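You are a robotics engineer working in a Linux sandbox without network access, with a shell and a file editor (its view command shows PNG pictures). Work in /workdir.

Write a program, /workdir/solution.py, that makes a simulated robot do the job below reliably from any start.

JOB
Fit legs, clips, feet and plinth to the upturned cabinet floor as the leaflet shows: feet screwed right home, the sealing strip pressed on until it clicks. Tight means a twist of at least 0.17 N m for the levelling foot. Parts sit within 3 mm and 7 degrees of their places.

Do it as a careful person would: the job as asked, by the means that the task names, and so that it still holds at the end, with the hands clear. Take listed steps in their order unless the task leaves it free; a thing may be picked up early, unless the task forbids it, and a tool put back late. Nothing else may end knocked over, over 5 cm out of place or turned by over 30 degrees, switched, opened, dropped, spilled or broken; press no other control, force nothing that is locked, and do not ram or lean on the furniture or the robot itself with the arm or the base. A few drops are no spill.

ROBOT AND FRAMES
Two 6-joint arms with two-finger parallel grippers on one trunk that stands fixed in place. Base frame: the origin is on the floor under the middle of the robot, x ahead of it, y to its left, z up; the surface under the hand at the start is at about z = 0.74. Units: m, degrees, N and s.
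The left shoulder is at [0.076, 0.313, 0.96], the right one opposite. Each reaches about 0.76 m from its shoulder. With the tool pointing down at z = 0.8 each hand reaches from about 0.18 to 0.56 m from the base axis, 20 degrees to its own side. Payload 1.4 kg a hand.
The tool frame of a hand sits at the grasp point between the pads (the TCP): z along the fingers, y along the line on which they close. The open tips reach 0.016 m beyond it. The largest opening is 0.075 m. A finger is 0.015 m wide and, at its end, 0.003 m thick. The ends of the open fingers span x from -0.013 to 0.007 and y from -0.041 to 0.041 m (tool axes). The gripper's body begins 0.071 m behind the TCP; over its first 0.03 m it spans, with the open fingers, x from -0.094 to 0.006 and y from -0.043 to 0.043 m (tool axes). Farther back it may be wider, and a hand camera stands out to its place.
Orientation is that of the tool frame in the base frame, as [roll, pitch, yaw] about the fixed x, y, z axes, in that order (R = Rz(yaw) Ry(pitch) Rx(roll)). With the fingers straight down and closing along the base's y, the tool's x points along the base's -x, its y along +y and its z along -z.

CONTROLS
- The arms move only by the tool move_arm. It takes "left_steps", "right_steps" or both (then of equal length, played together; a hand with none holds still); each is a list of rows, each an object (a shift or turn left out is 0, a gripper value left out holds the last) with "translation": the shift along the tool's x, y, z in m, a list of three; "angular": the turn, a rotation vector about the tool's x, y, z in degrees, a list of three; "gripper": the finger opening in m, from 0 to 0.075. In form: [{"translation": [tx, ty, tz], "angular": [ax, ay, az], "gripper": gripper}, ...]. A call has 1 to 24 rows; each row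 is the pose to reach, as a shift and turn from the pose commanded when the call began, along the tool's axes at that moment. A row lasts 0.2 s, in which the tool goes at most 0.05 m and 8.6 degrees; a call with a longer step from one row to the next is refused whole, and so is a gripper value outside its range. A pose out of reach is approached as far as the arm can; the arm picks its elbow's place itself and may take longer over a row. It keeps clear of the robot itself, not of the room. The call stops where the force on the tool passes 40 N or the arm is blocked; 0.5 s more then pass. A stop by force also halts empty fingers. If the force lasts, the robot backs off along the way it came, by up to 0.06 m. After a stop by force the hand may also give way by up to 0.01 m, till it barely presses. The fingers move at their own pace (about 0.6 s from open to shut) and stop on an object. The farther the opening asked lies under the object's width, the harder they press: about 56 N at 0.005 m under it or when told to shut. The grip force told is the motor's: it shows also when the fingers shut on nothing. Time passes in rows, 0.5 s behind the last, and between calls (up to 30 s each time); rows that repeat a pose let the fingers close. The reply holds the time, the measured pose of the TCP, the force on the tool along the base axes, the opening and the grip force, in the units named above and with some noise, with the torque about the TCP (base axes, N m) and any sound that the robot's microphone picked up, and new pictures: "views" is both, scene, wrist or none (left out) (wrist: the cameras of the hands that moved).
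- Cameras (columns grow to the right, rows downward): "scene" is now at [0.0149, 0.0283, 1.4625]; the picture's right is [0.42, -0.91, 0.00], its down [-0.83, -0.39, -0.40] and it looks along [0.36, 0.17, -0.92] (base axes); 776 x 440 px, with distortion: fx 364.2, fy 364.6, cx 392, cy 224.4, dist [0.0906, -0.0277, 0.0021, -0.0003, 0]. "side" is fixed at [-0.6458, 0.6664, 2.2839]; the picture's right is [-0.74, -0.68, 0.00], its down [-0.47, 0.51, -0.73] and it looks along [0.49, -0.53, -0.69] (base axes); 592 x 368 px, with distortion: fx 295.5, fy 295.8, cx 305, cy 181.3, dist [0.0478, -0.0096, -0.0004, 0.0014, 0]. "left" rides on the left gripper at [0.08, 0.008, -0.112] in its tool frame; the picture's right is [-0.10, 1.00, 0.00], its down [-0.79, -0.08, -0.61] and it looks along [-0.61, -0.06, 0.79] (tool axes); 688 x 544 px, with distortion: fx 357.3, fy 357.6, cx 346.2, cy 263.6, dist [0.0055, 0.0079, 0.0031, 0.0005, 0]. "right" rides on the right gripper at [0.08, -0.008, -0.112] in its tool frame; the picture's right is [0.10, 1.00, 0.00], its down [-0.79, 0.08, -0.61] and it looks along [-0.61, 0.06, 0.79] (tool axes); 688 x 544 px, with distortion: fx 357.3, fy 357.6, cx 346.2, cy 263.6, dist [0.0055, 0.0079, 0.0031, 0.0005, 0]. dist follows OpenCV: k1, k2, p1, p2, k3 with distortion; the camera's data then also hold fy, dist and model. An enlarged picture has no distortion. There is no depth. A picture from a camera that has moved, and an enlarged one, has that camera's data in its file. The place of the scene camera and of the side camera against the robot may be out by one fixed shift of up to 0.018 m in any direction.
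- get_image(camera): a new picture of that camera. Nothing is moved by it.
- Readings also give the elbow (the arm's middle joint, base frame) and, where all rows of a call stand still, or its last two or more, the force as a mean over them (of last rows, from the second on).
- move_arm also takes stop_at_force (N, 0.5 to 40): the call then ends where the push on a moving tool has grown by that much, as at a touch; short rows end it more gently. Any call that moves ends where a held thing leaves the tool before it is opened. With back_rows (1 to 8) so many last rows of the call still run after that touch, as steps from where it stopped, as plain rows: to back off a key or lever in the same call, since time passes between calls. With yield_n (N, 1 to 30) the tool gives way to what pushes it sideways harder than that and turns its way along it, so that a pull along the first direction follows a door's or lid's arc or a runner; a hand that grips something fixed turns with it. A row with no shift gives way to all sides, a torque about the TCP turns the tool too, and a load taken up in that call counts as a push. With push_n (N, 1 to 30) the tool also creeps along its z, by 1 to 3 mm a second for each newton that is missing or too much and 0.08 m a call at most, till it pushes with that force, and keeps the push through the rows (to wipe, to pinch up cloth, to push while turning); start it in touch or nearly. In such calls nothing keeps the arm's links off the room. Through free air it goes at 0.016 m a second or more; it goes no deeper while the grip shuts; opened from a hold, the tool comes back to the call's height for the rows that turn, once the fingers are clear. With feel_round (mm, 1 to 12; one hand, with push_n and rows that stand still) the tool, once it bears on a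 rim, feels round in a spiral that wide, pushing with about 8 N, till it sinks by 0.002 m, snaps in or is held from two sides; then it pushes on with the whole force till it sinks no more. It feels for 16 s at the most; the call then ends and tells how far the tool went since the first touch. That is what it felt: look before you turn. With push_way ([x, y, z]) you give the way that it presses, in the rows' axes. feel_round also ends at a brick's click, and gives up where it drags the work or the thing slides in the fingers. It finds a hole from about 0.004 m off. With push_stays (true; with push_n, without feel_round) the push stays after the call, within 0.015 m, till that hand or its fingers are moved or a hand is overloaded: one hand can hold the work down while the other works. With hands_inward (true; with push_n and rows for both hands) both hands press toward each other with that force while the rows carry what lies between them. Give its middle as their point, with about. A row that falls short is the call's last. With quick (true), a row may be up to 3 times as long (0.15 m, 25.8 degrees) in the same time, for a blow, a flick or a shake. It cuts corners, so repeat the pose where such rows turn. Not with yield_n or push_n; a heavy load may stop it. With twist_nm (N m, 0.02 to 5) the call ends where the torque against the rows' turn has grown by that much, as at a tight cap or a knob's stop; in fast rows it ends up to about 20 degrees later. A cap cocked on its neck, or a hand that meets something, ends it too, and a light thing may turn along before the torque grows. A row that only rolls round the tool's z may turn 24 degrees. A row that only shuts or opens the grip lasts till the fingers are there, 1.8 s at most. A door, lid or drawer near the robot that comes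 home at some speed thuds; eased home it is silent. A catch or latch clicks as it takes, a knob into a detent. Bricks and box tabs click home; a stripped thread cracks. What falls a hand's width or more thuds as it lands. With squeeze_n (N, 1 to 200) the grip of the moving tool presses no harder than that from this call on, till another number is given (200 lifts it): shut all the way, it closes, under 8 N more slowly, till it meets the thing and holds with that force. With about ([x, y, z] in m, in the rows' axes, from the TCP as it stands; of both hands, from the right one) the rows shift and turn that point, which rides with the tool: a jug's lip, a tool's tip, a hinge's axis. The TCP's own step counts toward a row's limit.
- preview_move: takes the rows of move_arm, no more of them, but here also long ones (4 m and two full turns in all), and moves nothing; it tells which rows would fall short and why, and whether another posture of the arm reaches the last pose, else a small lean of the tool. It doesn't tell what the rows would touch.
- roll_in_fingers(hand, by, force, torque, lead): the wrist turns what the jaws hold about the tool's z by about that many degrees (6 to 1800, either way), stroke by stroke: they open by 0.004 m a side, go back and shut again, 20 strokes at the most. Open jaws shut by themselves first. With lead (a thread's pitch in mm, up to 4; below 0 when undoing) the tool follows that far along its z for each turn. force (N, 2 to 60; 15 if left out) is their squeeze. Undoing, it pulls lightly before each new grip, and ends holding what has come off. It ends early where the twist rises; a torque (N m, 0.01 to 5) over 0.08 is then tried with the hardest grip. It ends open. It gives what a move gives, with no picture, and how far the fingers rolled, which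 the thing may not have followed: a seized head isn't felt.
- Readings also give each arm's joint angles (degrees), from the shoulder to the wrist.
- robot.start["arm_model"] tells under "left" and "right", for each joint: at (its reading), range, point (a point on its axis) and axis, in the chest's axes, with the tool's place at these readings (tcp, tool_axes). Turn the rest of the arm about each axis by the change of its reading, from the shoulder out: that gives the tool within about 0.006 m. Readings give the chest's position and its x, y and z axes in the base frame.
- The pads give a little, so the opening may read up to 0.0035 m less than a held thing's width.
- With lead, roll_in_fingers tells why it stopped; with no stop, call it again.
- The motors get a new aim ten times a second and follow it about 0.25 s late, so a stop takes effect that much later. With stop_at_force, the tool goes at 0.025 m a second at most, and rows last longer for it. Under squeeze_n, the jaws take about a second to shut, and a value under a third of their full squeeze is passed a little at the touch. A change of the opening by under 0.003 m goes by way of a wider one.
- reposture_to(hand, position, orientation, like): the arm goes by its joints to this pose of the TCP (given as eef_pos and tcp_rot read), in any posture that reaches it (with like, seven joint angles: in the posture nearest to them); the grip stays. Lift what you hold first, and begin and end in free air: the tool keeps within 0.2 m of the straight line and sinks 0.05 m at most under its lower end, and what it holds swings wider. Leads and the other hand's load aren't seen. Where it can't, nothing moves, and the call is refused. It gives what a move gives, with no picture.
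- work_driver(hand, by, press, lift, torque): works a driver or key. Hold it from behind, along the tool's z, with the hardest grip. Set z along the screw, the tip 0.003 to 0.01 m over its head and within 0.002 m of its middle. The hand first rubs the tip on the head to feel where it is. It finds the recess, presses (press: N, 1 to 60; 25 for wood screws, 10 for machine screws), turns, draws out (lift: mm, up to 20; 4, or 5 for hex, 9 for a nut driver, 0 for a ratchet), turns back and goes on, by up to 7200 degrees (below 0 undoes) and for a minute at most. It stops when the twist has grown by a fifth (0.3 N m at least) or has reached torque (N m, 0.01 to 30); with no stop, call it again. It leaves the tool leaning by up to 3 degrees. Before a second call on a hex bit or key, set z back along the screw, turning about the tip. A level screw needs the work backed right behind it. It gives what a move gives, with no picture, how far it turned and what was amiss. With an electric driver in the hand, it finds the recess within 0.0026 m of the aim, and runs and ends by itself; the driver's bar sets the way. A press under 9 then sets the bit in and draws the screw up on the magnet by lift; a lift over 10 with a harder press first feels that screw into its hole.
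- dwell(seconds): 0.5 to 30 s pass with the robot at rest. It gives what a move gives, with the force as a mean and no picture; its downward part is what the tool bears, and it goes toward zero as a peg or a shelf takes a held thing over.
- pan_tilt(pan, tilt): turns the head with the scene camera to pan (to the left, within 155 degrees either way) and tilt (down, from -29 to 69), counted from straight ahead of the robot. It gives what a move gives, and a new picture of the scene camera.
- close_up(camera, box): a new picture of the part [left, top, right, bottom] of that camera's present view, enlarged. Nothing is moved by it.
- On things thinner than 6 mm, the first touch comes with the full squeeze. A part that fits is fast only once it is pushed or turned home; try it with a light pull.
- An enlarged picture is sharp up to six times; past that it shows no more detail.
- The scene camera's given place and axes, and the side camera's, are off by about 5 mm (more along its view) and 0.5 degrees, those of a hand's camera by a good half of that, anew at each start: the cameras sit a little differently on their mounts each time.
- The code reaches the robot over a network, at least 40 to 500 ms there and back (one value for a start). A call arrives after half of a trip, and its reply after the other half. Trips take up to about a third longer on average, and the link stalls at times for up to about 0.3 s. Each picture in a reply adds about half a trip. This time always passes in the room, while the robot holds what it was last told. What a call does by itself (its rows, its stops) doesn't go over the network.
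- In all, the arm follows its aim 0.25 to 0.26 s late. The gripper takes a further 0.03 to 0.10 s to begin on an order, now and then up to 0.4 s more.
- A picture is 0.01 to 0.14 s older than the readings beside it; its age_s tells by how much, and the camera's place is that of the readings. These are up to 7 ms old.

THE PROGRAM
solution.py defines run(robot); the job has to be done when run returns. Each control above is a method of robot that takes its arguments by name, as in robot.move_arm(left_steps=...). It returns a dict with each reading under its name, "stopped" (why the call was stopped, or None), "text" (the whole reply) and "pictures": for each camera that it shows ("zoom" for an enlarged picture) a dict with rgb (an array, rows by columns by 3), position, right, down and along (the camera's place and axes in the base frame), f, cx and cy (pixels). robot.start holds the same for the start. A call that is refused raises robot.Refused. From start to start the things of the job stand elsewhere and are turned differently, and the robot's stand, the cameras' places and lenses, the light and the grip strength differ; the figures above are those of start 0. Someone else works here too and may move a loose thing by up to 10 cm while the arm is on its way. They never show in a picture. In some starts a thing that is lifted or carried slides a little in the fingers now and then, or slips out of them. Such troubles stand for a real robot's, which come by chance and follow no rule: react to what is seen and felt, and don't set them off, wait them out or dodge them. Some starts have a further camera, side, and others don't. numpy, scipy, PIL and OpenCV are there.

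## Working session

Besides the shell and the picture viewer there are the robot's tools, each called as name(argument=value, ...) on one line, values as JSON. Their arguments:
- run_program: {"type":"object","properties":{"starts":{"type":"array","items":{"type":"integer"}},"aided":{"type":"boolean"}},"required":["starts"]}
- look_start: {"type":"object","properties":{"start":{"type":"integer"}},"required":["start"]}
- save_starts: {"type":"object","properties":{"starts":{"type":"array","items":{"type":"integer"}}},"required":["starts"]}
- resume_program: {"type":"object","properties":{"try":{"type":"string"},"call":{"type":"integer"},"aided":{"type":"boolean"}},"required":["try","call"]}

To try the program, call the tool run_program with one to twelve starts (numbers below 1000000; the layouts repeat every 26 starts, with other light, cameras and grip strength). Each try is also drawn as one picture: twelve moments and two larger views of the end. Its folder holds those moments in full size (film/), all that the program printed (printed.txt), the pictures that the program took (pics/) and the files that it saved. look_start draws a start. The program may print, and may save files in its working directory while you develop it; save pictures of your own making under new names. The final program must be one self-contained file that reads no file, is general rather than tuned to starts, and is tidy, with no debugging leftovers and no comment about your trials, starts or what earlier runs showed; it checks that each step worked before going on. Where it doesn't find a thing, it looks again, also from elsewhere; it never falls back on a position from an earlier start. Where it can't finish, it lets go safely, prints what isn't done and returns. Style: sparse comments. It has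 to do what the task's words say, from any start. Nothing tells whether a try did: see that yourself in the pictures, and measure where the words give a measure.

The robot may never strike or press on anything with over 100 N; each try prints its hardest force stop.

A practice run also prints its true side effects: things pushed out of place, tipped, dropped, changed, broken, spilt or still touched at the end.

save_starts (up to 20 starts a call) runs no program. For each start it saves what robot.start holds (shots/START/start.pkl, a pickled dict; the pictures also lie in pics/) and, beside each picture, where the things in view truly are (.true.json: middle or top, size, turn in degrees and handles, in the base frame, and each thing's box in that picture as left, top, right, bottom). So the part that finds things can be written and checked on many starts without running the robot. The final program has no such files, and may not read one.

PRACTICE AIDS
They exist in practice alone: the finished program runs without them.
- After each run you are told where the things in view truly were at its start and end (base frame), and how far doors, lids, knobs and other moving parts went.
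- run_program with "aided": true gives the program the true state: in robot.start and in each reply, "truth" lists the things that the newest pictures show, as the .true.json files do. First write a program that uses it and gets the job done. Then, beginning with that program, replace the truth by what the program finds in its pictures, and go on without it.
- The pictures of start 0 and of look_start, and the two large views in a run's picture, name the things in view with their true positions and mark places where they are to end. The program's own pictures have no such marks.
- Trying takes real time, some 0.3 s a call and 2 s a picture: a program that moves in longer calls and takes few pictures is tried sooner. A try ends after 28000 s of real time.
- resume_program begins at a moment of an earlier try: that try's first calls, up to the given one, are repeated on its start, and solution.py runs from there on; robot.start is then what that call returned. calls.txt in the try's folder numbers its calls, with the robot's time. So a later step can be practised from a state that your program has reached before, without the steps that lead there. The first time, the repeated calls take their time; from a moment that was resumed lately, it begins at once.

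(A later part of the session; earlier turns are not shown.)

```bash
cd /workdir && cat src/vision.py src/parts.py
```

```text
# ---------------------------------------------------------------- fitting shapes to pictures

# Log brightness, red against green and blue against green of each material, under white light.
TONES = np.array([
    [-1.45, 0.00, 0.00], [0.00, 0.00, 0.00], [-0.80, -0.20, 0.25], [-0.45, 0.25, -0.48],
    [-1.00, 0.42, -0.42], [-0.80, 0.70, -0.75], [-0.55, 0.00, 0.02], [-0.25, 0.00, 0.02],
    [-0.75, 0.00, 0.02], [-1.40, 0.00, 0.00], [-0.80, -0.20, 0.20], [-0.70, 0.00, 0.00]])
EMPHASIS, SHADE = np.array([1.0, 2.0, 2.0]), np.array([0.6, 0, 0])
DICE = np.random.default_rng(0)


def tones(rgb):
    log = np.log(np.maximum(rgb, 0) + np.float32(14))
    r, g, b = log[..., 0], log[..., 1], log[..., 2]
    return np.stack([(r + g + b) / 3, r - g, b - g], -1)


def camera_pose(picture):
    u, _, v = np.linalg.svd(np.stack([picture['right'], picture['down'], picture['along']], 1))
    return pose(u @ v, picture['position'])


class View:
    """An undistorted picture taken by the camera whose pose is the given frame."""

    def __init__(self, picture, frame):
        self.frame = frame
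        self.f = np.array([picture['f'], picture.get('fy', picture['f'])], float)
        self.c = np.array([picture['cx'], picture['cy']], float) - 0.5
        self.rgb = np.ascontiguousarray(picture['rgb'])
        self.size = np.array(self.rgb.shape[1::-1])
        if 'dist' in picture:
            K = np.array([[self.f[0], 0, self.c[0]], [0, self.f[1], self.c[1]], [0, 0, 1]])
            grid = cv2.initUndistortRectifyMap(K, np.array(picture['dist'], float), None, K,
                                               tuple(self.size), cv2.CV_32FC1)
            self.rgb = cv2.remap(self.rgb, *grid, cv2.INTER_CUBIC, borderMode=cv2.BORDER_REPLICATE)
        self.smooth = cv2.GaussianBlur(self.rgb.astype(np.float32), (0, 0), 0.6)
        self.tones = {}

    def tone(self, blur):
        if blur not in self.tones:
            self.tones[blur] = cv2.GaussianBlur(tones(self.smooth) * EMPHASIS.astype(np.float32), (0, 0), 0.6 * blur)
        return self.tones[blur]

    def project(self, points):
        q = apply(inv(self.frame.pose), points)
        return q[..., :2] / np.maximum(q[..., 2:], 0.01) * self.f + self.c, q[..., 2]

    def rays(self, pixels):
        q = (np.asarray(pixels, float) - self.c) / self.f
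        return unit(np.concatenate([q, np.ones_like(q[..., :1])], -1) @ self.frame.pose[:3, :3].T)

    def ground(self, pixels, z):
        eye, rays = self.frame.pose[:3, 3], self.rays(pixels)
        return eye + rays * (z - eye[2]) / np.minimum(rays[..., 2:], -1e-3)

    def inside(self, pixels, margin=3):
        return ((pixels > margin) & (pixels < self.size - 1 - margin)).all(-1)

    def sees(self, body):
        q = apply(inv(self.frame.pose), body.middle)
        return (abs(q[:2] - (self.size / 2 - self.c) / self.f * q[2])
                < self.size / 2 / self.f * q[2] + 1.6 * body.shape.radius).all()


def lookup(image, pixels):
    flat = pixels.reshape(len(pixels), -1, 2).astype(np.float32)
    out = cv2.remap(image, flat, None, cv2.INTER_LINEAR, borderMode=cv2.BORDER_REPLICATE)
    return out.reshape(pixels.shape[:-1] + image.shape[2:])


def agreement(seen, change):
    """How well a change of tone seen across an edge bears out the expected one, from 0 to 1."""
    size = np.sqrt(np.einsum('...i,...i', change, change)) + 1e-6
    along = np.einsum('...i,...i', seen, change) / size
    cosine = along / (np.sqrt(np.einsum('...i,...i', seen, seen)) + 1e-6)
    return np.clip(along / np.minimum(0.45 * size, 0.5), 0, 1) * np.clip(cosine / 0.6, 0, 1)


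class Edges:
    """The edge points of a body that a view should show, and the change of tone across each."""

    def __init__(self, view, body, bodies, solids, most=260):
        self.view, self.body = view, body
        T, eye = body.pose, view.frame.pose[:3, 3]
        lines = body.shape.edges(apply(inv(T), eye))
        points = apply(T, lines[:, :3])
        pixels, depth = view.project(points)
        along = view.project(points + MM * lines[:, 3:] @ T[:3, :3].T)[0] - pixels
        keep = np.flatnonzero(view.inside(pixels) & (depth > 0.04)
                              & (np.linalg.norm(along, axis=1) > 0.25 * MM * view.f[0] / np.maximum(depth, 0.01)))
        keep = keep[np.linspace(0, len(keep) - 1, min(len(keep), 3 * most)).astype(int)]
        normal = unit(along[keep] @ np.array([[0.0, 1], [-1, 0]]))
        span = np.maximum(1.0, 0.45 * MM * view.f[0] / depth[keep])[:, None]
        rays = view.rays(np.concatenate([pixels[keep] - span * normal, pixels[keep] + span * normal]))
        far, solid, face = (a.reshape(2, len(keep), *a.shape[1:]) for a in solids.cast(eye, rays))
        hits = eye + rays.reshape(2, -1, 3) * far[..., None]
        own = ((solids.owner[solid] == bodies.index(body))
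               & (abs(((hits - points[keep]) * face).sum(-1)) < 0.6 * MM)
               & (np.linalg.norm(hits - points[keep], axis=-1) < 0.012))
        behind = far > np.linalg.norm(points[keep] - eye, axis=1) - 0.002
        material = solids.materials[solid]
        tone = TONES[material] + SHADE * (np.maximum(face[..., 2:], 0) - 1)
        change = (tone[1] - tone[0]) * EMPHASIS
        strong = (np.linalg.norm(change, axis=1) > 0.35) & (material != UNKNOWN).all(0) & (material[0] != material[1])
        crease = ((face[0] * face[1]).sum(1) < 0.8) | (abs(far[0] - far[1]) > 0.02)
        good = np.flatnonzero(own.any(0) & (own | behind).all(0) & (strong | crease))
        good = good[np.linspace(0, len(good) - 1, min(len(good), most)).astype(int)]
        self.local, self.normal = lines[keep[good], :3], normal[good]
        self.change, self.strong, self.materials = change[good], strong[good], material[:, good]
        self.found, self.trust = pixels[keep[good]], np.zeros(len(good))

    def pixels(self):
        return self.view.project(apply(self.body.pose, self.local))[0]

    def match(self, radius):
        """Finds the picture's edge near each point, within radius pixels."""
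        if not len(self.local):
            return
        steps = np.arange(-math.ceil(radius) - 3, math.ceil(radius) + 4.0)
        middle = self.pixels()
        track = middle[:, None] + steps[None, :, None] * self.normal[:, None]
        side = 1.2 * (self.normal @ np.array([[0.0, 1], [-1, 0]]))[:, None]
        profile = sum(lookup(self.view.smooth, track + k * side) for k in (-1, 0, 1)) / 3
        slope = np.linalg.norm(profile[:, 4:-2] - profile[:, 2:-4], axis=-1)
        before = np.linalg.norm(profile[:, 3:-3] - profile[:, 1:-5], axis=-1)
        after = np.linalg.norm(profile[:, 5:-1] - profile[:, 3:-3], axis=-1)
        tone = tones(profile) * EMPHASIS.astype(np.float32)
        seen = tone[:, 5:-1] - tone[:, 1:-5]
        plain = 0.5 * np.clip((np.linalg.norm(seen, axis=-1) - 0.06) / 0.2, 0, 1)
        alike = (self.materials[0] == self.materials[1])[:, None]
        plain = np.where(alike & (np.linalg.norm(seen[..., 1:], axis=-1) > 0.25 + 0.5 * abs(seen[..., 0])), 0, plain)
        score = np.where(self.strong[:, None], agreement(seen, self.change[:, None]), plain)
        score = score * ((slope >= before) & (slope > after) & (slope > 4)) * self.view.inside(track[:, 3:-3], 2)
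        best = (score * np.exp(-0.7 * (steps[3:-3] / radius) ** 2)).argmax(1)
        pick = np.arange(len(best)), best
        fine = 0.5 * (before[pick] - after[pick]) / (before[pick] + after[pick] - 2 * slope[pick] - 1e-6)
        self.found = middle + (steps[3:-3][best] + np.clip(fine, -0.5, 0.5))[:, None] * self.normal
        self.trust = score[pick]

    def misses(self):
        return ((self.found - self.pixels()) * self.normal).sum(1)

    def rows(self, free):
        """How each point moves across its edge with the free frames."""
        C = self.view.frame.pose
        points = apply(self.body.pose, self.local)
        q = apply(inv(C), points)
        n = self.normal * self.view.f / q[:, 2:]
        pull = np.concatenate([n, -(n * q[:, :2]).sum(1, keepdims=True) / q[:, 2:]], 1) @ C[:3, :3].T
        J = np.zeros((len(points), 6 * len(free)))
        for i, frame in enumerate(free):
            sign = int(self.body.rides(frame)) - int(self.view.frame.rides(frame))
            if sign:
                T = frame.pose
                J[:, 6 * i:6 * i + 3] = sign * np.cross(points - T[:3, 3], pull) @ T[:3, :3]
                J[:, 6 * i + 3:6 * i + 6] = sign * pull @ T[:3, :3]
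        return J


def trace(views, targets, bodies, most=260):
    solids = Solids(bodies)
    traced = [Edges(view, body, bodies, solids, most) for view in views for body in targets if view.sees(body)]
    return [edges for edges in traced if len(edges.local)]


def fit(views, targets, bodies, free, radii=(8, 4, 2.5, 2), most=260):
    """Moves the free frames till the targets' edges lie on those of the pictures."""
    for radius in radii:
        traced = trace(views, targets, bodies, most)
        for edges in traced:
            edges.match(radius)
        for width in (0.6, 0.4, 0.3):
            H, b = np.zeros((6 * len(free),) * 2), np.zeros(6 * len(free))
            for edges in traced:
                miss, J = edges.misses(), edges.rows(free)
                w = edges.trust / (1 + (miss / (width * radius)) ** 2) ** 2 / max(1.0, 0.4 * radius) ** 2
                H += J.T @ (J * w[:, None])
                b += J.T @ (w * miss)
            for i, frame in enumerate(free):
                own = slice(6 * i, 6 * i + 6)
                H[own, own] += frame.weight
                b[own] += frame.weight @ twist(frame.local, frame.prior)
            for frame, step in zip(free, np.linalg.solve(H, b).reshape(-1, 6)):
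                frame.local = twisted(frame.local, step)
    spread = np.linalg.inv(H)
    for i, frame in enumerate(free):
        frame.spread = spread[6 * i:6 * i + 6, 6 * i:6 * i + 6]
    return traced


def support(traced, body=None, within=1.3):
    """The share of the clear edge points that the pictures bear out, and their number."""
    hits = [(edges.trust * (abs(edges.misses()) < within))[edges.strong] > 0.3
            for edges in traced if body is None or edges.body is body]
    hits = np.concatenate(hits) if hits else np.zeros(0)
    return hits.sum() / max(len(hits), 1), len(hits)


def poses_of(twists):
    T = np.tile(np.eye(4), (len(twists), 1, 1))
    T[:, :3, :3], T[:, :3, 3] = Rotation.from_rotvec(twists[:, :3]).as_matrix(), twists[:, 3:]
    return T


def search(view, traced, frame, spread, count=500):
    """Moves a body, or the camera, to the pose within this spread that the picture bears out best."""
    parts = [(apply(e.body.pose, e.local[e.strong]), e.normal[e.strong], e.change[e.strong]) for e in traced]
    if sum(len(part[0]) for part in parts) < 8:
        return
    points, normal, change = (np.concatenate(part) for part in zip(*parts))
    some = np.linspace(0, len(points) - 1, min(len(points), 130)).astype(int)
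    points, normal, change = points[some], normal[some], change[some].astype(np.float32)
    beside = points + view.project(points)[1][:, None] / view.f[0] * (normal @ view.frame.pose[:3, :2].T)
    local = apply(inv(frame.pose), np.concatenate([points, beside])).astype(np.float32)
    seen_from, root = inv(view.frame.pose) @ frame.pose, np.linalg.cholesky(spread)
    best, width, blur = np.zeros((1, 6)), 1.0, 9
    while blur > 1:
        draws = best[np.arange(count) % len(best)] + width * DICE.normal(size=(count, 6))
        draws[:len(best)] = best
        q = carried((seen_from @ poses_of(draws @ root.T)).astype(np.float32), local)
        spots, across = np.split(q[..., :2] / np.maximum(q[..., 2:], 0.01) * view.f.astype(np.float32)
                                 + view.c.astype(np.float32), 2, 1)
        if width == 1:
            scatter = np.median(spots.std(0).max(-1))
        blur = 2 ** int(np.clip(np.log2(width * scatter / 2.5 + 1e-6), 0, 3))
        across = (across - spots) * (0.5 + blur)
        seen = lookup(view.tone(blur), spots + across) - lookup(view.tone(blur), spots - across)
        score = (agreement(seen, change) * view.inside(spots)).mean(1) - 0.004 * (draws ** 2).sum(1)
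        best = draws[np.argsort(-score)[:count // 25]]
        blur, width = 9 if width * scatter > 2.5 else 1, width * 0.5
    step = poses_of(best[:1] @ root.T)[0]
    frame.local = frame.local @ (inv(step) if frame is view.frame else step)


# ---------------------------------------------------------------- the things (sizes in mm)

TABLE_Z = 0.74
SOCKETS = [(x, y) for y in (-80, 80) for x in (-105, 105)]
LEG_SEAT, CLIP_SEAT, FOOT_SEAT, LEG_TOP = 21.0, 20.3, 81.5, 94.0
PLINTH_SEAT, STRIP_SEAT = at(0, -114.2, 18), at(0, -8, 89)


def floor_shape():
    s = Shape(6)
    s.box(WHITE, (-150, 150), (-134.7, 135), (0, 18))
    s.block(BLUE, (-150, 150), (-135, -134.7), (0, 17.95))
    arrow = [(-22, -55), (22, -55), (0, -95)]
    s.solid(BLUE, [(x, y, z) for x, y in arrow for z in (17, 18.2)])
    for i in range(3):
        s.line((*arrow[i - 1], 18.2), (*arrow[i], 18.2))
    for x, y in SOCKETS:
        s.square(BLACK, 62, (18, 21), x, y)
        s.collar(BLACK, 35.5, 23, (21, 38), x, y)
    return s.done()


def board_shape(side):
    s = Shape(6)
    s.box(WOOD, (-125, 125), (-165, 165), (0, 12))
    for y in (20, 115):
        s.collar(WOOD, 44, 24, (12, 31), 85 * side, y)
    if side > 0:
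        for x, y in itertools.product((-105.5, -78.5), (-67, 53)):
            s.box(WOOD, (x, x + 8), (y, y + 14), (12, 32))
    return s.done()


def leg_shape():
    s = Shape(3)
    s.chamfer(BLACK, (22.1, 18), (3, 0))
    s.square(BLACK, 22.1, (3, 17))
    s.square(BLACK, 36, (17, CLIP_SEAT))
    s.square(BLACK, 30, (CLIP_SEAT, 43.5))
    s.chamfer(BLACK, (30, 26), (43.5, 46.6))
    s.cylinder(BLACK, 27.8, (46.6, FOOT_SEAT))
    s.cylinder(BLACK, 21.7, (FOOT_SEAT, LEG_TOP))
    return s.done()


def clip_shape():
    s = Shape(2.5)
    s.collar(ORANGE, 40, 31.7, (0, 20))
    s.box(ORANGE, (-3, 3), (-27.2, -20), (1.8, 18.4))
    s.box(ORANGE, (-9.1, 9.1), (-31.3, -27.2), (1.8, 18.4))
    return s.done()


def foot_shape():
    s = Shape(3)
    s.cylinder(GREY, 36.1, (0, 18.7))
    s.cylinder(GREY, 49, (18.7, 29))
    s.cylinder(GREY, 41.7, (29, 31))
    return s.done()


def plinth_shape():
    s = Shape(5)
    s.box(BROWN, (-150, 150), (-16, 0), (0, 100))
    for x in (-105, 105):
        s.box(STEEL, (x - 24, x + 24), (0, 2), (13.5, 60.3))
        for k in (-1, 1):
            s.box(STEEL, (x + k * 10.5, x + k * 14.6), (2, 7.8), (13.5, 60.3))
            s.box(STEEL, (x + k * 4.45, x + k * 14.6), (7.8, 11.7), (13.5, 60.3))
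    return s.done()


def strip_shape():
    s = Shape(6)
    s.block(PALE, (-150, 150), (-11.3, 11.3), (11, 14))
    for k in (-1, 1):
        s.block(PALE, (-150, 150), (k * 8.8, k * 11.3), (0, 11))
    s.outline((-150, 150), (-11.3, 11.3), (0, 14))
    s.outline((-150, 150), (-8.8, 8.8), (0, 11))
    return s.done()


FINGER = [(14.7, -5.9, 6.0, 2.9), (-15, -27.6, 8.0, 6.6), (-55, -52.5, 12, 18.7), (-69, -65, 6, 28)]


def finger_shape(side):
    s = Shape(4)
    cuts = [[(a, 0, z), (b, 0, z), (b, side * thick, z), (0.7 * a + 0.3 * b, side * thick, z)]
            for z, a, b, thick in FINGER]
    for near, far in zip(cuts, cuts[1:]):
        s.solid(ROBOT, near + far)
    for near, far in zip(cuts, cuts[1:3]):
        for i in range(3):
            s.line(near[i], far[i])
    s.line(cuts[0][0], cuts[0][1])
    return s.done()


def block_shape(material, *blocks):
    s = Shape()
    for block in blocks:
        s.block(material, *block)
    return s.done()


FLOOR, LEG, CLIP, FOOT, PLINTH, STRIP = (floor_shape(), leg_shape(), clip_shape(), foot_shape(),
                                         plinth_shape(), strip_shape())
HAND = block_shape(ROBOT, ((-94, 8), (-62, 62), (-110, -67)), ((-76, -12), (-32, 32), (-200, -110)))
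```

```bash
cd /workdir && cat src/arm.py src/plan.py
```

```text
# ---------------------------------------------------------------- the arms

SIDE = {'left': -1.0, 'right': 1.0}
LOW = np.radians([-140, -88, 14, -88, -88, -118])
HIGH = np.radians([140, 118, 175, 88, 88, 118])
UPPER, FORE, BEND, WRIST = 0.264, 0.25224, math.radians(13.76), 0.074
TOOL = np.array([0.0439, 0.0, 0.166])
OPEN = 0.075
SLACK = np.radians([0.04, 0.15, 0.12, 0.45, 0.35, 0.55])
STIFFNESS = np.array([350, 350, 450, 33, 33, 33])

# What an arm's readings may be out by: the lean and place of its base, each joint's zero, its give
# under weight and its play, the camera's seat, and a remainder that changes as the arm moves.
LEAN, PLACE, ZERO, GIVE, PLAY, SEAT, REST = (slice(*s) for s in (
    (0, 2), (2, 5), (5, 11), (11, 17), (17, 23), (23, 29), (29, 35)))
ERRORS, DOUBT = np.zeros(35), np.zeros(35)
ERRORS[GIVE], ERRORS[PLAY] = np.radians([0, 0.03, 0.05, 0.5, 0.4, 0.1]), math.radians(-0.06)
DOUBT[LEAN], DOUBT[PLACE], DOUBT[ZERO] = math.radians(0.8), 0.012, np.radians([1.2, 1, 1, 2.2, 2, 2])
DOUBT[GIVE], DOUBT[PLAY] = np.radians([0.01, 0.04, 0.08, 0.35, 0.3, 0.2]), math.radians(0.05)
DOUBT[SEAT], DOUBT[REST] = np.diag(spreads(0.3, (1.6, 1.6, 3.2))) ** 0.5, np.diag(spreads(0.12, 0.5)) ** 0.5


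def root(hand):
    return np.array([0.06, -0.3 * SIDE[hand], 0.96])


def chain(hand, g):
    """The tool's pose, and the axis and a point of each joint, for one or many sets of joint angles."""
    turn, lift, elbow, wrist, yaw, roll = np.moveaxis(np.asarray(g)[..., None], -2, 0)
    out = np.concatenate([np.cos(turn), np.sin(turn), 0 * turn], -1)
    across = np.concatenate([-np.sin(turn), np.cos(turn), 0 * turn], -1)
    links = [np.sin(t) * out + np.cos(t) * UP for t in (lift, lift + elbow - BEND, lift + elbow + wrist)]
    points = [root(hand) + 0 * out]
    for link in (0.02 * out, UPPER * links[0], FORE * links[1], WRIST * links[2], 0 * out):
        points.append(points[-1] + link)
    x = np.cross(across, links[2])
    y, z = np.cos(yaw) * across + np.sin(yaw) * links[2], np.cos(yaw) * links[2] - np.sin(yaw) * across
    T = np.zeros(out.shape[:-1] + (4, 4))
    T[..., :3, :3] = np.stack([np.cos(roll) * x + np.sin(roll) * y, np.cos(roll) * y - np.sin(roll) * x, z], -1)
    T[..., :3, 3], T[..., 3, 3] = points[5] + T[..., :3, :3] @ TOOL, 1
    return T, np.stack([UP + 0 * out, across, across, across, x, z], -2), np.stack(points, -2)


def inverse(hand, T):
    """Joint angles for one or many tool poses, and how many degrees they keep from their limits."""
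    R = T[..., :3, :3]
    w = T[..., :3, 3] - R @ TOOL - root(hand)
    turn = np.arctan2(w[..., 1], w[..., 0])
    c, s = np.cos(turn)[..., None], np.sin(turn)[..., None]
    out, across = R[..., 0, :] * c + R[..., 1, :] * s, R[..., 1, :] * c - R[..., 0, :] * s
    pitch = np.arctan2(out[..., 2], R[..., 2, 2]) % (2 * math.pi)
    pitch = np.where(pitch > 5.3, pitch - 2 * math.pi, pitch)
    r, h = np.hypot(w[..., 0], w[..., 1]) - 0.02 - WRIST * np.sin(pitch), w[..., 2] - WRIST * np.cos(pitch)
    cosine = (r * r + h * h - UPPER ** 2 - FORE ** 2) / (2 * UPPER * FORE)
    bend = np.arccos(np.clip(cosine, -1, 1))
    lift = np.arctan2(r, h) - np.arctan2(FORE * np.sin(bend), UPPER + FORE * np.cos(bend))
    g = np.stack([turn, lift, bend + BEND, pitch - lift - bend - BEND,
                  -np.arcsin(np.clip(across[..., 2], -1, 1)), np.arctan2(across[..., 0], across[..., 1])], -1)
    room = np.degrees(np.minimum(g - LOW, HIGH - g))
    room[..., 2] = np.minimum(room[..., 2], 200 * (1 - cosine) - 4)
    return g, room.min(-1)


def jacobian(axes, points, p):
    """Turn and shift at point p for each joint, in the base's axes."""
    return np.concatenate([axes, np.cross(axes, p - points)], 1).T


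def weight_torques(hand, g):
    T, axes, points = chain(hand, g)
    masses = [(1.3, points[1:3].mean(0)), (1.0, points[2:4].mean(0)), (0.5, points[3:5].mean(0)),
              (0.9, points[5] + T[:3, :3] @ [0.005, 0, 0.05])]
    return sum(-9.8 * mass * jacobian(axes, points, p)[5] * (np.arange(6) <= i + 1 + (i == 3))
               for i, (mass, p) in enumerate(masses))


def read_pose(reply, hand):
    turn = Rotation.from_euler('xyz', reply[hand + '_tcp_rot'], degrees=True)
    return pose(turn.as_matrix(), reply[hand + '_eef_pos'])


class Arm:
    """One arm. Poses are true ones: its pictures teach it what its readings are out by."""

    def __init__(self, robot, hand):
        self.robot, self.hand = robot, hand
        self.errors, self.spread = ERRORS.copy(), np.diag(DOUBT ** 2)
        self.mount = inv(read_pose(robot.start, hand)) @ camera_pose(robot.start['pictures'][hand])
        self.camera = Frame(np.eye(4))
        self.tool = Frame(inv(self.mount), self.camera, HAND)
        self.fingers = [Frame(np.eye(4), self.tool, finger_shape(side)) for side in (-1, 1)]
        self.bodies, self.load = [self.tool] + self.fingers, None
        self.way, self.lead, self.trim, self.adrift = np.zeros(6), np.zeros(6), np.zeros(6), True
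        self.g = self.goal = self.sent = self.seen_at = inverse(hand, read_pose(robot.start, hand))[0]
        self.read(robot.start)

    def read(self, reply):
        g = inverse(self.hand, read_pose(reply, self.hand))[0]
        lag, moved = self.sent - g, g - self.g
        self.way = np.where(abs(moved) > 0.003, np.sign(np.where(abs(lag) > 0.002, lag, moved)), self.way)
        self.g, self.reply = g, reply
        self.width, self.grip_force = reply[self.hand + '_width'], reply[self.hand + '_grasp_force']
        self.force, self.moment = (np.array(reply[self.hand + key]) for key in ('_ft_force', '_moment'))
        self.place_hand()

    def place_hand(self):
        mount = twisted(self.mount, self.errors[SEAT])
        self.camera.local, self.tool.local = self.truly(self.g, self.way) @ mount, inv(mount)
        for side, finger in zip((-1, 1), self.fingers):
            finger.local = at(0, side * self.width / 2 / MM)

    @property
    def pose(self):
        return self.tool.pose

    @property
    def base(self):
        return pose(rot([*self.errors[LEAN], 0]), root(self.hand) + self.errors[PLACE]) @ pose(None, -root(self.hand))

    def excess(self, g, way):
        return self.errors[ZERO] + self.errors[GIVE] * weight_torques(self.hand, g) + self.errors[PLAY] * way

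    def truly(self, g, way=0):
        return twisted(self.base @ chain(self.hand, g + self.excess(g, way))[0], self.errors[REST])

    def roughly(self, T):
        """Joint readings for many true poses, and their room, leaving out the small errors."""
        g, room = inverse(self.hand, inv(self.base) @ T)
        g = g - self.errors[ZERO]
        return g, np.minimum(room, np.degrees(np.minimum(g - LOW, HIGH - g).min(-1)))

    def solve(self, T, way=0):
        true = inverse(self.hand, inv(self.base) @ T @ inv(twisted(np.eye(4), self.errors[REST])))[0]
        return true - self.excess(true - self.errors[ZERO], way)

    def sensitivity(self):
        """How the camera's pose, in its own axes, goes with the errors."""
        C = inv(self.base) @ self.camera.pose
        _, axes, points = chain(self.hand, self.g + self.excess(self.g, self.way))
        own = np.kron(np.eye(2), C[:3, :3].T)
        joints = own @ jacobian(axes, points, C[:3, 3])
        T = inv(self.base) @ self.pose
        return np.hstack([own @ jacobian(np.eye(3)[:2], root(self.hand), C[:3, 3]), own[:, 3:], joints,
                          joints * weight_torques(self.hand, self.g), joints * self.way, np.eye(6),
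                          own @ jacobian(T[:3, :3].T, T[:3, 3], C[:3, 3]), own[:, 3:] @ T[:3, :3]])

    def expect_camera(self):
        kept = math.exp(-0.03 - np.linalg.norm(self.g - self.seen_at) / 0.5)
        self.errors[REST] *= kept
        self.spread[REST] *= kept
        self.spread[:, REST] *= kept
        self.spread[REST, REST] += np.diag((1 - kept ** 2) * DOUBT[REST] ** 2)
        self.seen_at = self.g
        self.place_hand()
        J = self.sensitivity()
        self.camera.expect(J @ self.spread @ J.T)
        self.gain = self.spread @ J.T @ self.camera.weight

    def learn(self):
        """Takes the camera's fitted pose into the errors."""
        fitted, gain, before = self.camera.local, self.gain, self.camera.weight
        news = np.linalg.inv(self.camera.spread) - before
        news = news @ np.linalg.inv(np.eye(6) + spreads(0.06, 0.2) @ news)
        self.spread = self.spread - gain @ (np.linalg.inv(before) - np.linalg.inv(before + news)) @ gain.T
        self.spread = (self.spread + self.spread.T) / 2
        for _ in range(3):
            self.place_hand()
            self.errors = self.errors + gain @ twist(self.camera.local, fitted)
        self.place_hand()

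    def send(self, aims, grip=None, pace=1.0, **options):
        """Moves through the joint aims, at a share of the full pace. Returns why it was stopped, if it was."""
        rows, last = [], self.sent
        for aim in aims:
            count = 1
            while True:
                steps = last + np.arange(count + 1)[:, None] / count * (aim - last)
                poses = chain(self.hand, steps)[0]
                load = max(max(d / 0.047, a / 8.2) for d, a in map(gap, poses, poses[1:])) / pace
                if load <= 1:
                    break
                count = max(count + 1, int(count * load))
            rows += zip(steps[1:], poses[1:])
            last = aim
        while rows:
            start = chain(self.hand, self.sent)[0]
            steps = []
            for g, T in rows[:24]:
                step = twist(start, T)
                if np.linalg.norm(step[:3]) > 2.6:
                    break
                steps.append({'translation': step[3:].tolist(), 'angular': np.degrees(step[:3]).tolist()})
                if grip is not None:
                    steps[-1]['gripper'] = float(np.clip(grip, 0, OPEN))
                self.sent = g
            rows = rows[len(steps):]
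            asked = {key: value for key, value in options.items() if key != 'views' or not rows}
            self.read(self.robot.move_arm(**{self.hand + '_steps': steps}, **asked))
            if self.reply['stopped']:
                self.sent = self.goal = self.g
                self.trim, self.adrift = np.zeros(6), True
                return self.reply['stopped']
        return None

    def anchor(self):
        """Makes the robot's commanded pose a known one again. Needs free air."""
        T = chain(self.hand, self.g)[0]
        angles = Rotation.from_matrix(T[:3, :3]).as_euler('xyz', degrees=True)
        try:
            reply = self.robot.reposture_to(hand=self.hand, position=T[:3, 3].tolist(), orientation=angles.tolist(),
                                            like=self.reply[self.hand + '_joint angles'])
        except self.robot.Refused:
            return
        self.sent = self.goal = self.g
        self.trim, self.adrift = np.zeros(6), False
        self.read(reply)

    def aims(self, goals):
        """Joint aims for these joint goals, led by what the joints' friction holds back."""
        aims, turned = [], self.goal
        for g in goals:
            moving = abs(g - turned) > 0.0026
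            self.lead = np.where(moving, np.sign(g - turned), self.lead)
            turned = np.where(moving | (self.lead * (g - turned) > 0), g, turned)
            aims.append(g + self.lead * (SLACK - self.errors[PLAY]) + self.trim)
        self.goal = turned
        return aims

    def follow(self, poses, grip=None, rest=1, **options):
        aims = self.aims([self.solve(T) for T in poses])
        return self.send(aims + aims[-1:] * rest, grip, **options)

    def line(self, T, step=0.012, **options):
        start = self.truly(self.goal)
        distance, turn = gap(start, T)
        count = int(max(distance / step, turn / (step * 250))) + 1
        return self.follow([blend(start, T, (i + 1) / count) for i in range(count)], **options)

    def correct(self, T, point, share=0.75):
        """Trims the three big joints by the miss of a point of the tool. Returns the miss."""
        spot = apply(self.pose, point)
        miss = apply(T, point) - spot
        J = jacobian(*chain(self.hand, self.g)[1:], spot)[3:, :3]
        self.trim[:3] = np.clip(self.trim[:3] + share * np.linalg.solve(J.T @ J + 0.001 * np.eye(3), J.T @ miss),
                                -0.02, 0.02)
        return miss

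    def press(self, T, force, point=(0, 0, 0), **options):
        """Holds the pose while a point of the tool pushes with this force on what stops it."""
        aim = self.aims([self.solve(T)])[0]
        give = jacobian(*chain(self.hand, aim)[1:], apply(T, point))[3:].T @ force / STIFFNESS
        return self.send([aim + give * share for share in (0.3, 0.6, 0.85, 1, 1)], **options)

    def grip(self, width, **options):
        return self.send([self.sent] * 2, width, **options)


# ---------------------------------------------------------------- grasps and paths

def hand_probe():
    """Points on the hand: place (mm), the finger they ride on, how far open, and the room they need (mm)."""
    rows = []
    heights, *outline = np.array(FINGER[::-1]).T
    for z in (14.7, 7, -3, -15, -28, -42, -55, -69):
        a, b, thick = (np.interp(z, heights, part) for part in outline)
        for x, side in itertools.product(np.linspace(a, b, int((b - a) / (7 - z / 8)) + 2), (-1, 1)):
            need = max(0, -z / 10)
            rows += [(x, 0, z, side, 0, need), (x, side * min(thick, 3 + 3 * (x - a)), z, side, 1, need)]
    for x, y in itertools.product(np.linspace(-94, 8, 6), np.linspace(-1, 1, 5)):
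        rows += [(x, 45 * y, -69, 0, 0, 8), (x, 62 * y, -102, 0, 0, 10)]
    for z, t in itertools.product((-125, -160, -195), np.arange(6) * math.pi / 3):
        rows.append((-44 + 36 * math.cos(t), 36 * math.sin(t), z, 0, 0, 12))
    rows += [(x, y, z, 0, 0, 8) for x, y, z in itertools.product((64, 98), (-22, 0, 22), (-96, -130))]
    rows += [(x, 0, -118, 0, 0, 10) for x in (20, 42)]
    return np.array(rows, float)


PROBE = hand_probe()
NEED = PROBE[:, 5] * MM
PLAY_ROOM = 0.012


def hand_points(width, opening):
    """The probe's points in the tool's frame, for fingers that sweep between two widths."""
    width, opening = np.asarray(width)[..., None], np.asarray(opening)[..., None]
    return PROBE[:, :3] * MM + (PROBE[:, 3] * np.where(PROBE[:, 4], opening, width) / 2)[..., None] * [0, 1, 0]


def surface(shape, step=0.012):
    """Points along the edges of a shape, and across it."""
    points = np.concatenate([shape.lines[:, :3], shape.corners, shape.centres])
    return points[np.unique((points / step).round(), axis=0, return_index=True)[1]]


class Grasps:
    """Ways to hold a part: the tool's pose in the part's frame, the width between the pads, and a cost."""

    def __init__(self, shape, rows):
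        poses = np.array([pose(rz(turn) @ ry(180 - tilt), np.array(spot) * MM) @ at(z=-depth)
                          for spot, turn, tilt, depth, _, _ in rows])
        widths, costs = np.array([row[4:] for row in rows], float).T * [[MM], [1]]
        points = carried(poses, hand_points(widths + 0.002, widths + 0.002))
        room = Solids([Frame(np.eye(4), None, shape)]).distance(points.reshape(-1, 3), 0.01).reshape(len(rows), -1)
        good = (room > np.where(PROBE[:, 3], 0, 0.004)).all(1)
        self.poses, self.widths, self.costs = poses[good], widths[good], costs[good]


def all_grasps():
    turns, tilts = range(0, 360, 15), range(-180, 180, 15)
    every = itertools.product
    leg = [((0, 0, 66), turn, tilt, depth, 27.8, depth / 12 + (tilt / 70) ** 2)
           for turn, tilt, depth in every(turns, tilts, (1, 8)) if abs(tilt) <= (135 if depth > 1 else 60)]
    clip = [((0, -5.65 * (turn % 180 == 0), z), turn, tilt, 7, 40 + 11.3 * (turn % 180 == 0),
             (turn % 180 == 0) + abs(z - 10) / 5 + (math.sin(math.radians(tilt)) / 0.8) ** 2)
            for turn, tilt, z in every(range(0, 360, 90), range(-180, 180, 10), (6, 8, 10, 12, 14))]
    foot = [((0, 0, 24), turn, tilt, 3, 49, (min(abs(tilt), 90) / 70) ** 2) for turn, tilt in every(turns, tilts)]
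    foot += [((0, 0, 10), turn, tilt, 8, 36.1, 1) for turn, tilt in every(turns, tilts) if abs(tilt) >= 135]
    plinth = [((x, -8, z), turn, tilt, 0, 16, (x / 45) ** 2 + (math.sin(math.radians(tilt)) / 0.8) ** 2)
              for turn, tilt, x, z in every((0, 180), tilts, range(-135, 136, 15), (14, 86))
              if (abs(tilt) <= 90) == (z > 50)]
    strip = [((x, 0, z), turn, tilt, 9, 22.6, (x / 70) ** 2 + abs(z - 7) / 4 + (math.sin(math.radians(tilt)) / 0.8) ** 2)
             for turn, tilt, x, z in every((0, 180), tilts, range(-100, 101, 25), (5, 7, 9))]
    return {shape: Grasps(shape, rows)
            for shape, rows in ((LEG, leg), (CLIP, clip), (FOOT, foot), (PLINTH, plinth), (STRIP, strip))}


class Terrain:
    """The height of all that stands on the table, also widened by each of several margins."""

    CELL, CORNER, SIZE = 0.002, np.array([-0.2, -0.75]), np.array([560, 880])
    MARGINS = np.array([0, 1, 2, 3, 5, 7, 10, 14]) * CELL

    def __init__(self, bodies):
        height = np.full(self.SIZE, TABLE_Z, np.float32)
        for body in bodies:
            T = body.pose
            for planes, (_, corners) in zip(body.shape.planes @ inv(T), body.shape.solids):
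                cells = self.cells(apply(T, corners))
                (x0, y0), (x1, y1) = cells.min(0), cells.max(0) + 1
                x, y = (self.CORNER[i] + self.CELL * np.arange(a, b) for i, (a, b) in enumerate(((x0, x1), (y0, y1))))
                top, bottom = 9.0, -9.0
                for a, b, c, d in planes[planes[:, :3].any(1)]:
                    level = (0.0004 - d - a * x[:, None] - b * y) / (c if abs(c) > 1e-6 else 1e-6)
                    top, bottom = (top, np.maximum(bottom, level)) if c < -1e-6 else (np.minimum(top, level), bottom)
                np.maximum(height[x0:x1, y0:y1], np.where(top > bottom, top, 0), out=height[x0:x1, y0:y1])
        layers = [height]
        for step in range(1, 15):
            height = cv2.dilate(height, cv2.getStructuringElement(cv2.MORPH_RECT if step % 2 else cv2.MORPH_CROSS, (3, 3)))
            if np.isclose(self.MARGINS, step * self.CELL).any():
                layers.append(height)
        self.layers = np.stack(layers, -1)

    def cells(self, points):
        return np.clip(np.rint((points[..., :2] - self.CORNER) / self.CELL).astype(int), 0, self.SIZE - 1)

    def height(self, points, layer=0):
        cells = self.cells(points)
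        return self.layers[cells[..., 0], cells[..., 1], layer]

    def room(self, points, need):
        """The least level room round each set of points beyond what they need; below 0 where they touch."""
        free = (self.height(points, slice(None)) < (points[..., 2] - need - 0.0015)[..., None]).sum(-1)
        return (np.append(-0.004, self.MARGINS)[free] - need).min(-1)


def way_out(poses):
    """The direction in which the open hand leaves a grasp: upward between the pads' planes, or backward."""
    closing = poses[..., :3, 1]
    up = UP - closing * closing[..., 2:]
    return unit(np.where(abs(closing[..., 2:]) < 0.5, up, -poses[..., :3, 2]))


def pose_costs(arm, poses, widths, terrain, rise=0.04):
    """How awkward each tool pose is for the arm; infinite where it is out of reach or touches something."""
    out = way_out(poses)
    raised = poses.copy()
    raised[:, :3, 3] += rise * out
    g, room = arm.roughly(poses)
    room = np.minimum(room, arm.roughly(raised)[1] + 2)
    costs = np.where(room > 3, 12 / np.maximum(room, 3) + (g[:, 4] / 1.2) ** 2, np.inf)
    some = np.flatnonzero(room > 3)
    for chunk in np.array_split(some, len(some) // 400 + 1):
        points = carried(poses[chunk], hand_points(widths[chunk], widths[chunk] + PLAY_ROOM))
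        free = terrain.room(points, NEED)
        slanted = np.flatnonzero((out[chunk, 2] < 0.98) & (free > 0))
        for share in (0.4, 1.0):
            moved = points[slanted] + share * rise * out[chunk][slanted, None]
            free[slanted] = np.minimum(free[slanted], terrain.room(moved, NEED))
        costs[chunk] += np.where(free > 0, 0.008 / np.maximum(free, 0.001), np.inf)
    return costs


def find_path(arm, goal, terrain, load=None, opening=OPEN):
    """Joint goals that lead to the goal clear of the terrain, and how deep the best way still cuts in."""
    points, start = hand_points(opening, opening)[::2], arm.goal
    if load is not None:
        points = np.concatenate([points, apply(load.local, surface(load.shape))])

    def cut(path):
        steps = np.concatenate([np.linspace(a, b, int(abs(b - a).max() / 0.05) + 2) for a, b in zip(path, path[1:])])
        poses, _, joints = chain(arm.hand, steps + arm.errors[ZERO])
        spots = carried(arm.base @ poses, points)
        links = np.concatenate([joints[:, 2:5], (joints[:, 2:3] + joints[:, 3:4]) / 2], 1) - 0.04 * UP
        depth = np.maximum((terrain.height(spots, 4) + 0.01 - spots[..., 2]).max(1),
                           (terrain.height(links, 7) - links[..., 2]).max(1))
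        close = np.maximum((terrain.height(spots, 7) + 0.025 - spots[..., 2]).max(1), 0)
        hard = np.maximum((terrain.height(spots, 1) - spots[..., 2]).max(1), 0)
        return (300 * np.clip(depth, 0, 0.03).sum() + 6 * np.minimum(close, 0.03).sum() + 20 * (hard > 0).sum()
                + np.maximum(spots[..., 2].min(1) - 0.92, 0).sum() * (load is not None)), hard.max()

    def raised(g, rise, back):
        T = chain(arm.hand, g)[0]
        higher, room = inverse(arm.hand, shifted(T, rise * UP - back * unit((T[:3, 3] - root(arm.hand)) * [1, 1, 0])))
        return higher if room > 1 else g - [0, 2.2 * rise, 0, 0, 0, 0]

    paths = [[start, goal]]
    for rise, back in ((0.04, 0), (0.08, 0), (0.08, 0.06), (0.14, 0.03), (0.2, 0.08)):
        first, last = raised(start, rise, back), raised(goal, rise, back)
        paths += [[start, first, goal], [start, last, goal], [start, first, last, goal],
                  [start, raised((start + goal) / 2, rise, back), goal],
                  [start, first, raised((start + goal) / 2, rise + 0.04, back + 0.03), last, goal]]
    lengths = [np.linalg.norm(np.diff(path, axis=0) * [1.5, 1.5, 1.5, 0.7, 0.7, 0.5], axis=1).sum() for path in paths]
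    best = (np.inf, 0, None)
    for i in np.argsort(lengths):
        if lengths[i] < best[0]:
            cost, depth = cut(paths[i])
            best = min(best, (lengths[i] + cost, depth, i))
    return paths[best[2]][1:], best[1]
```

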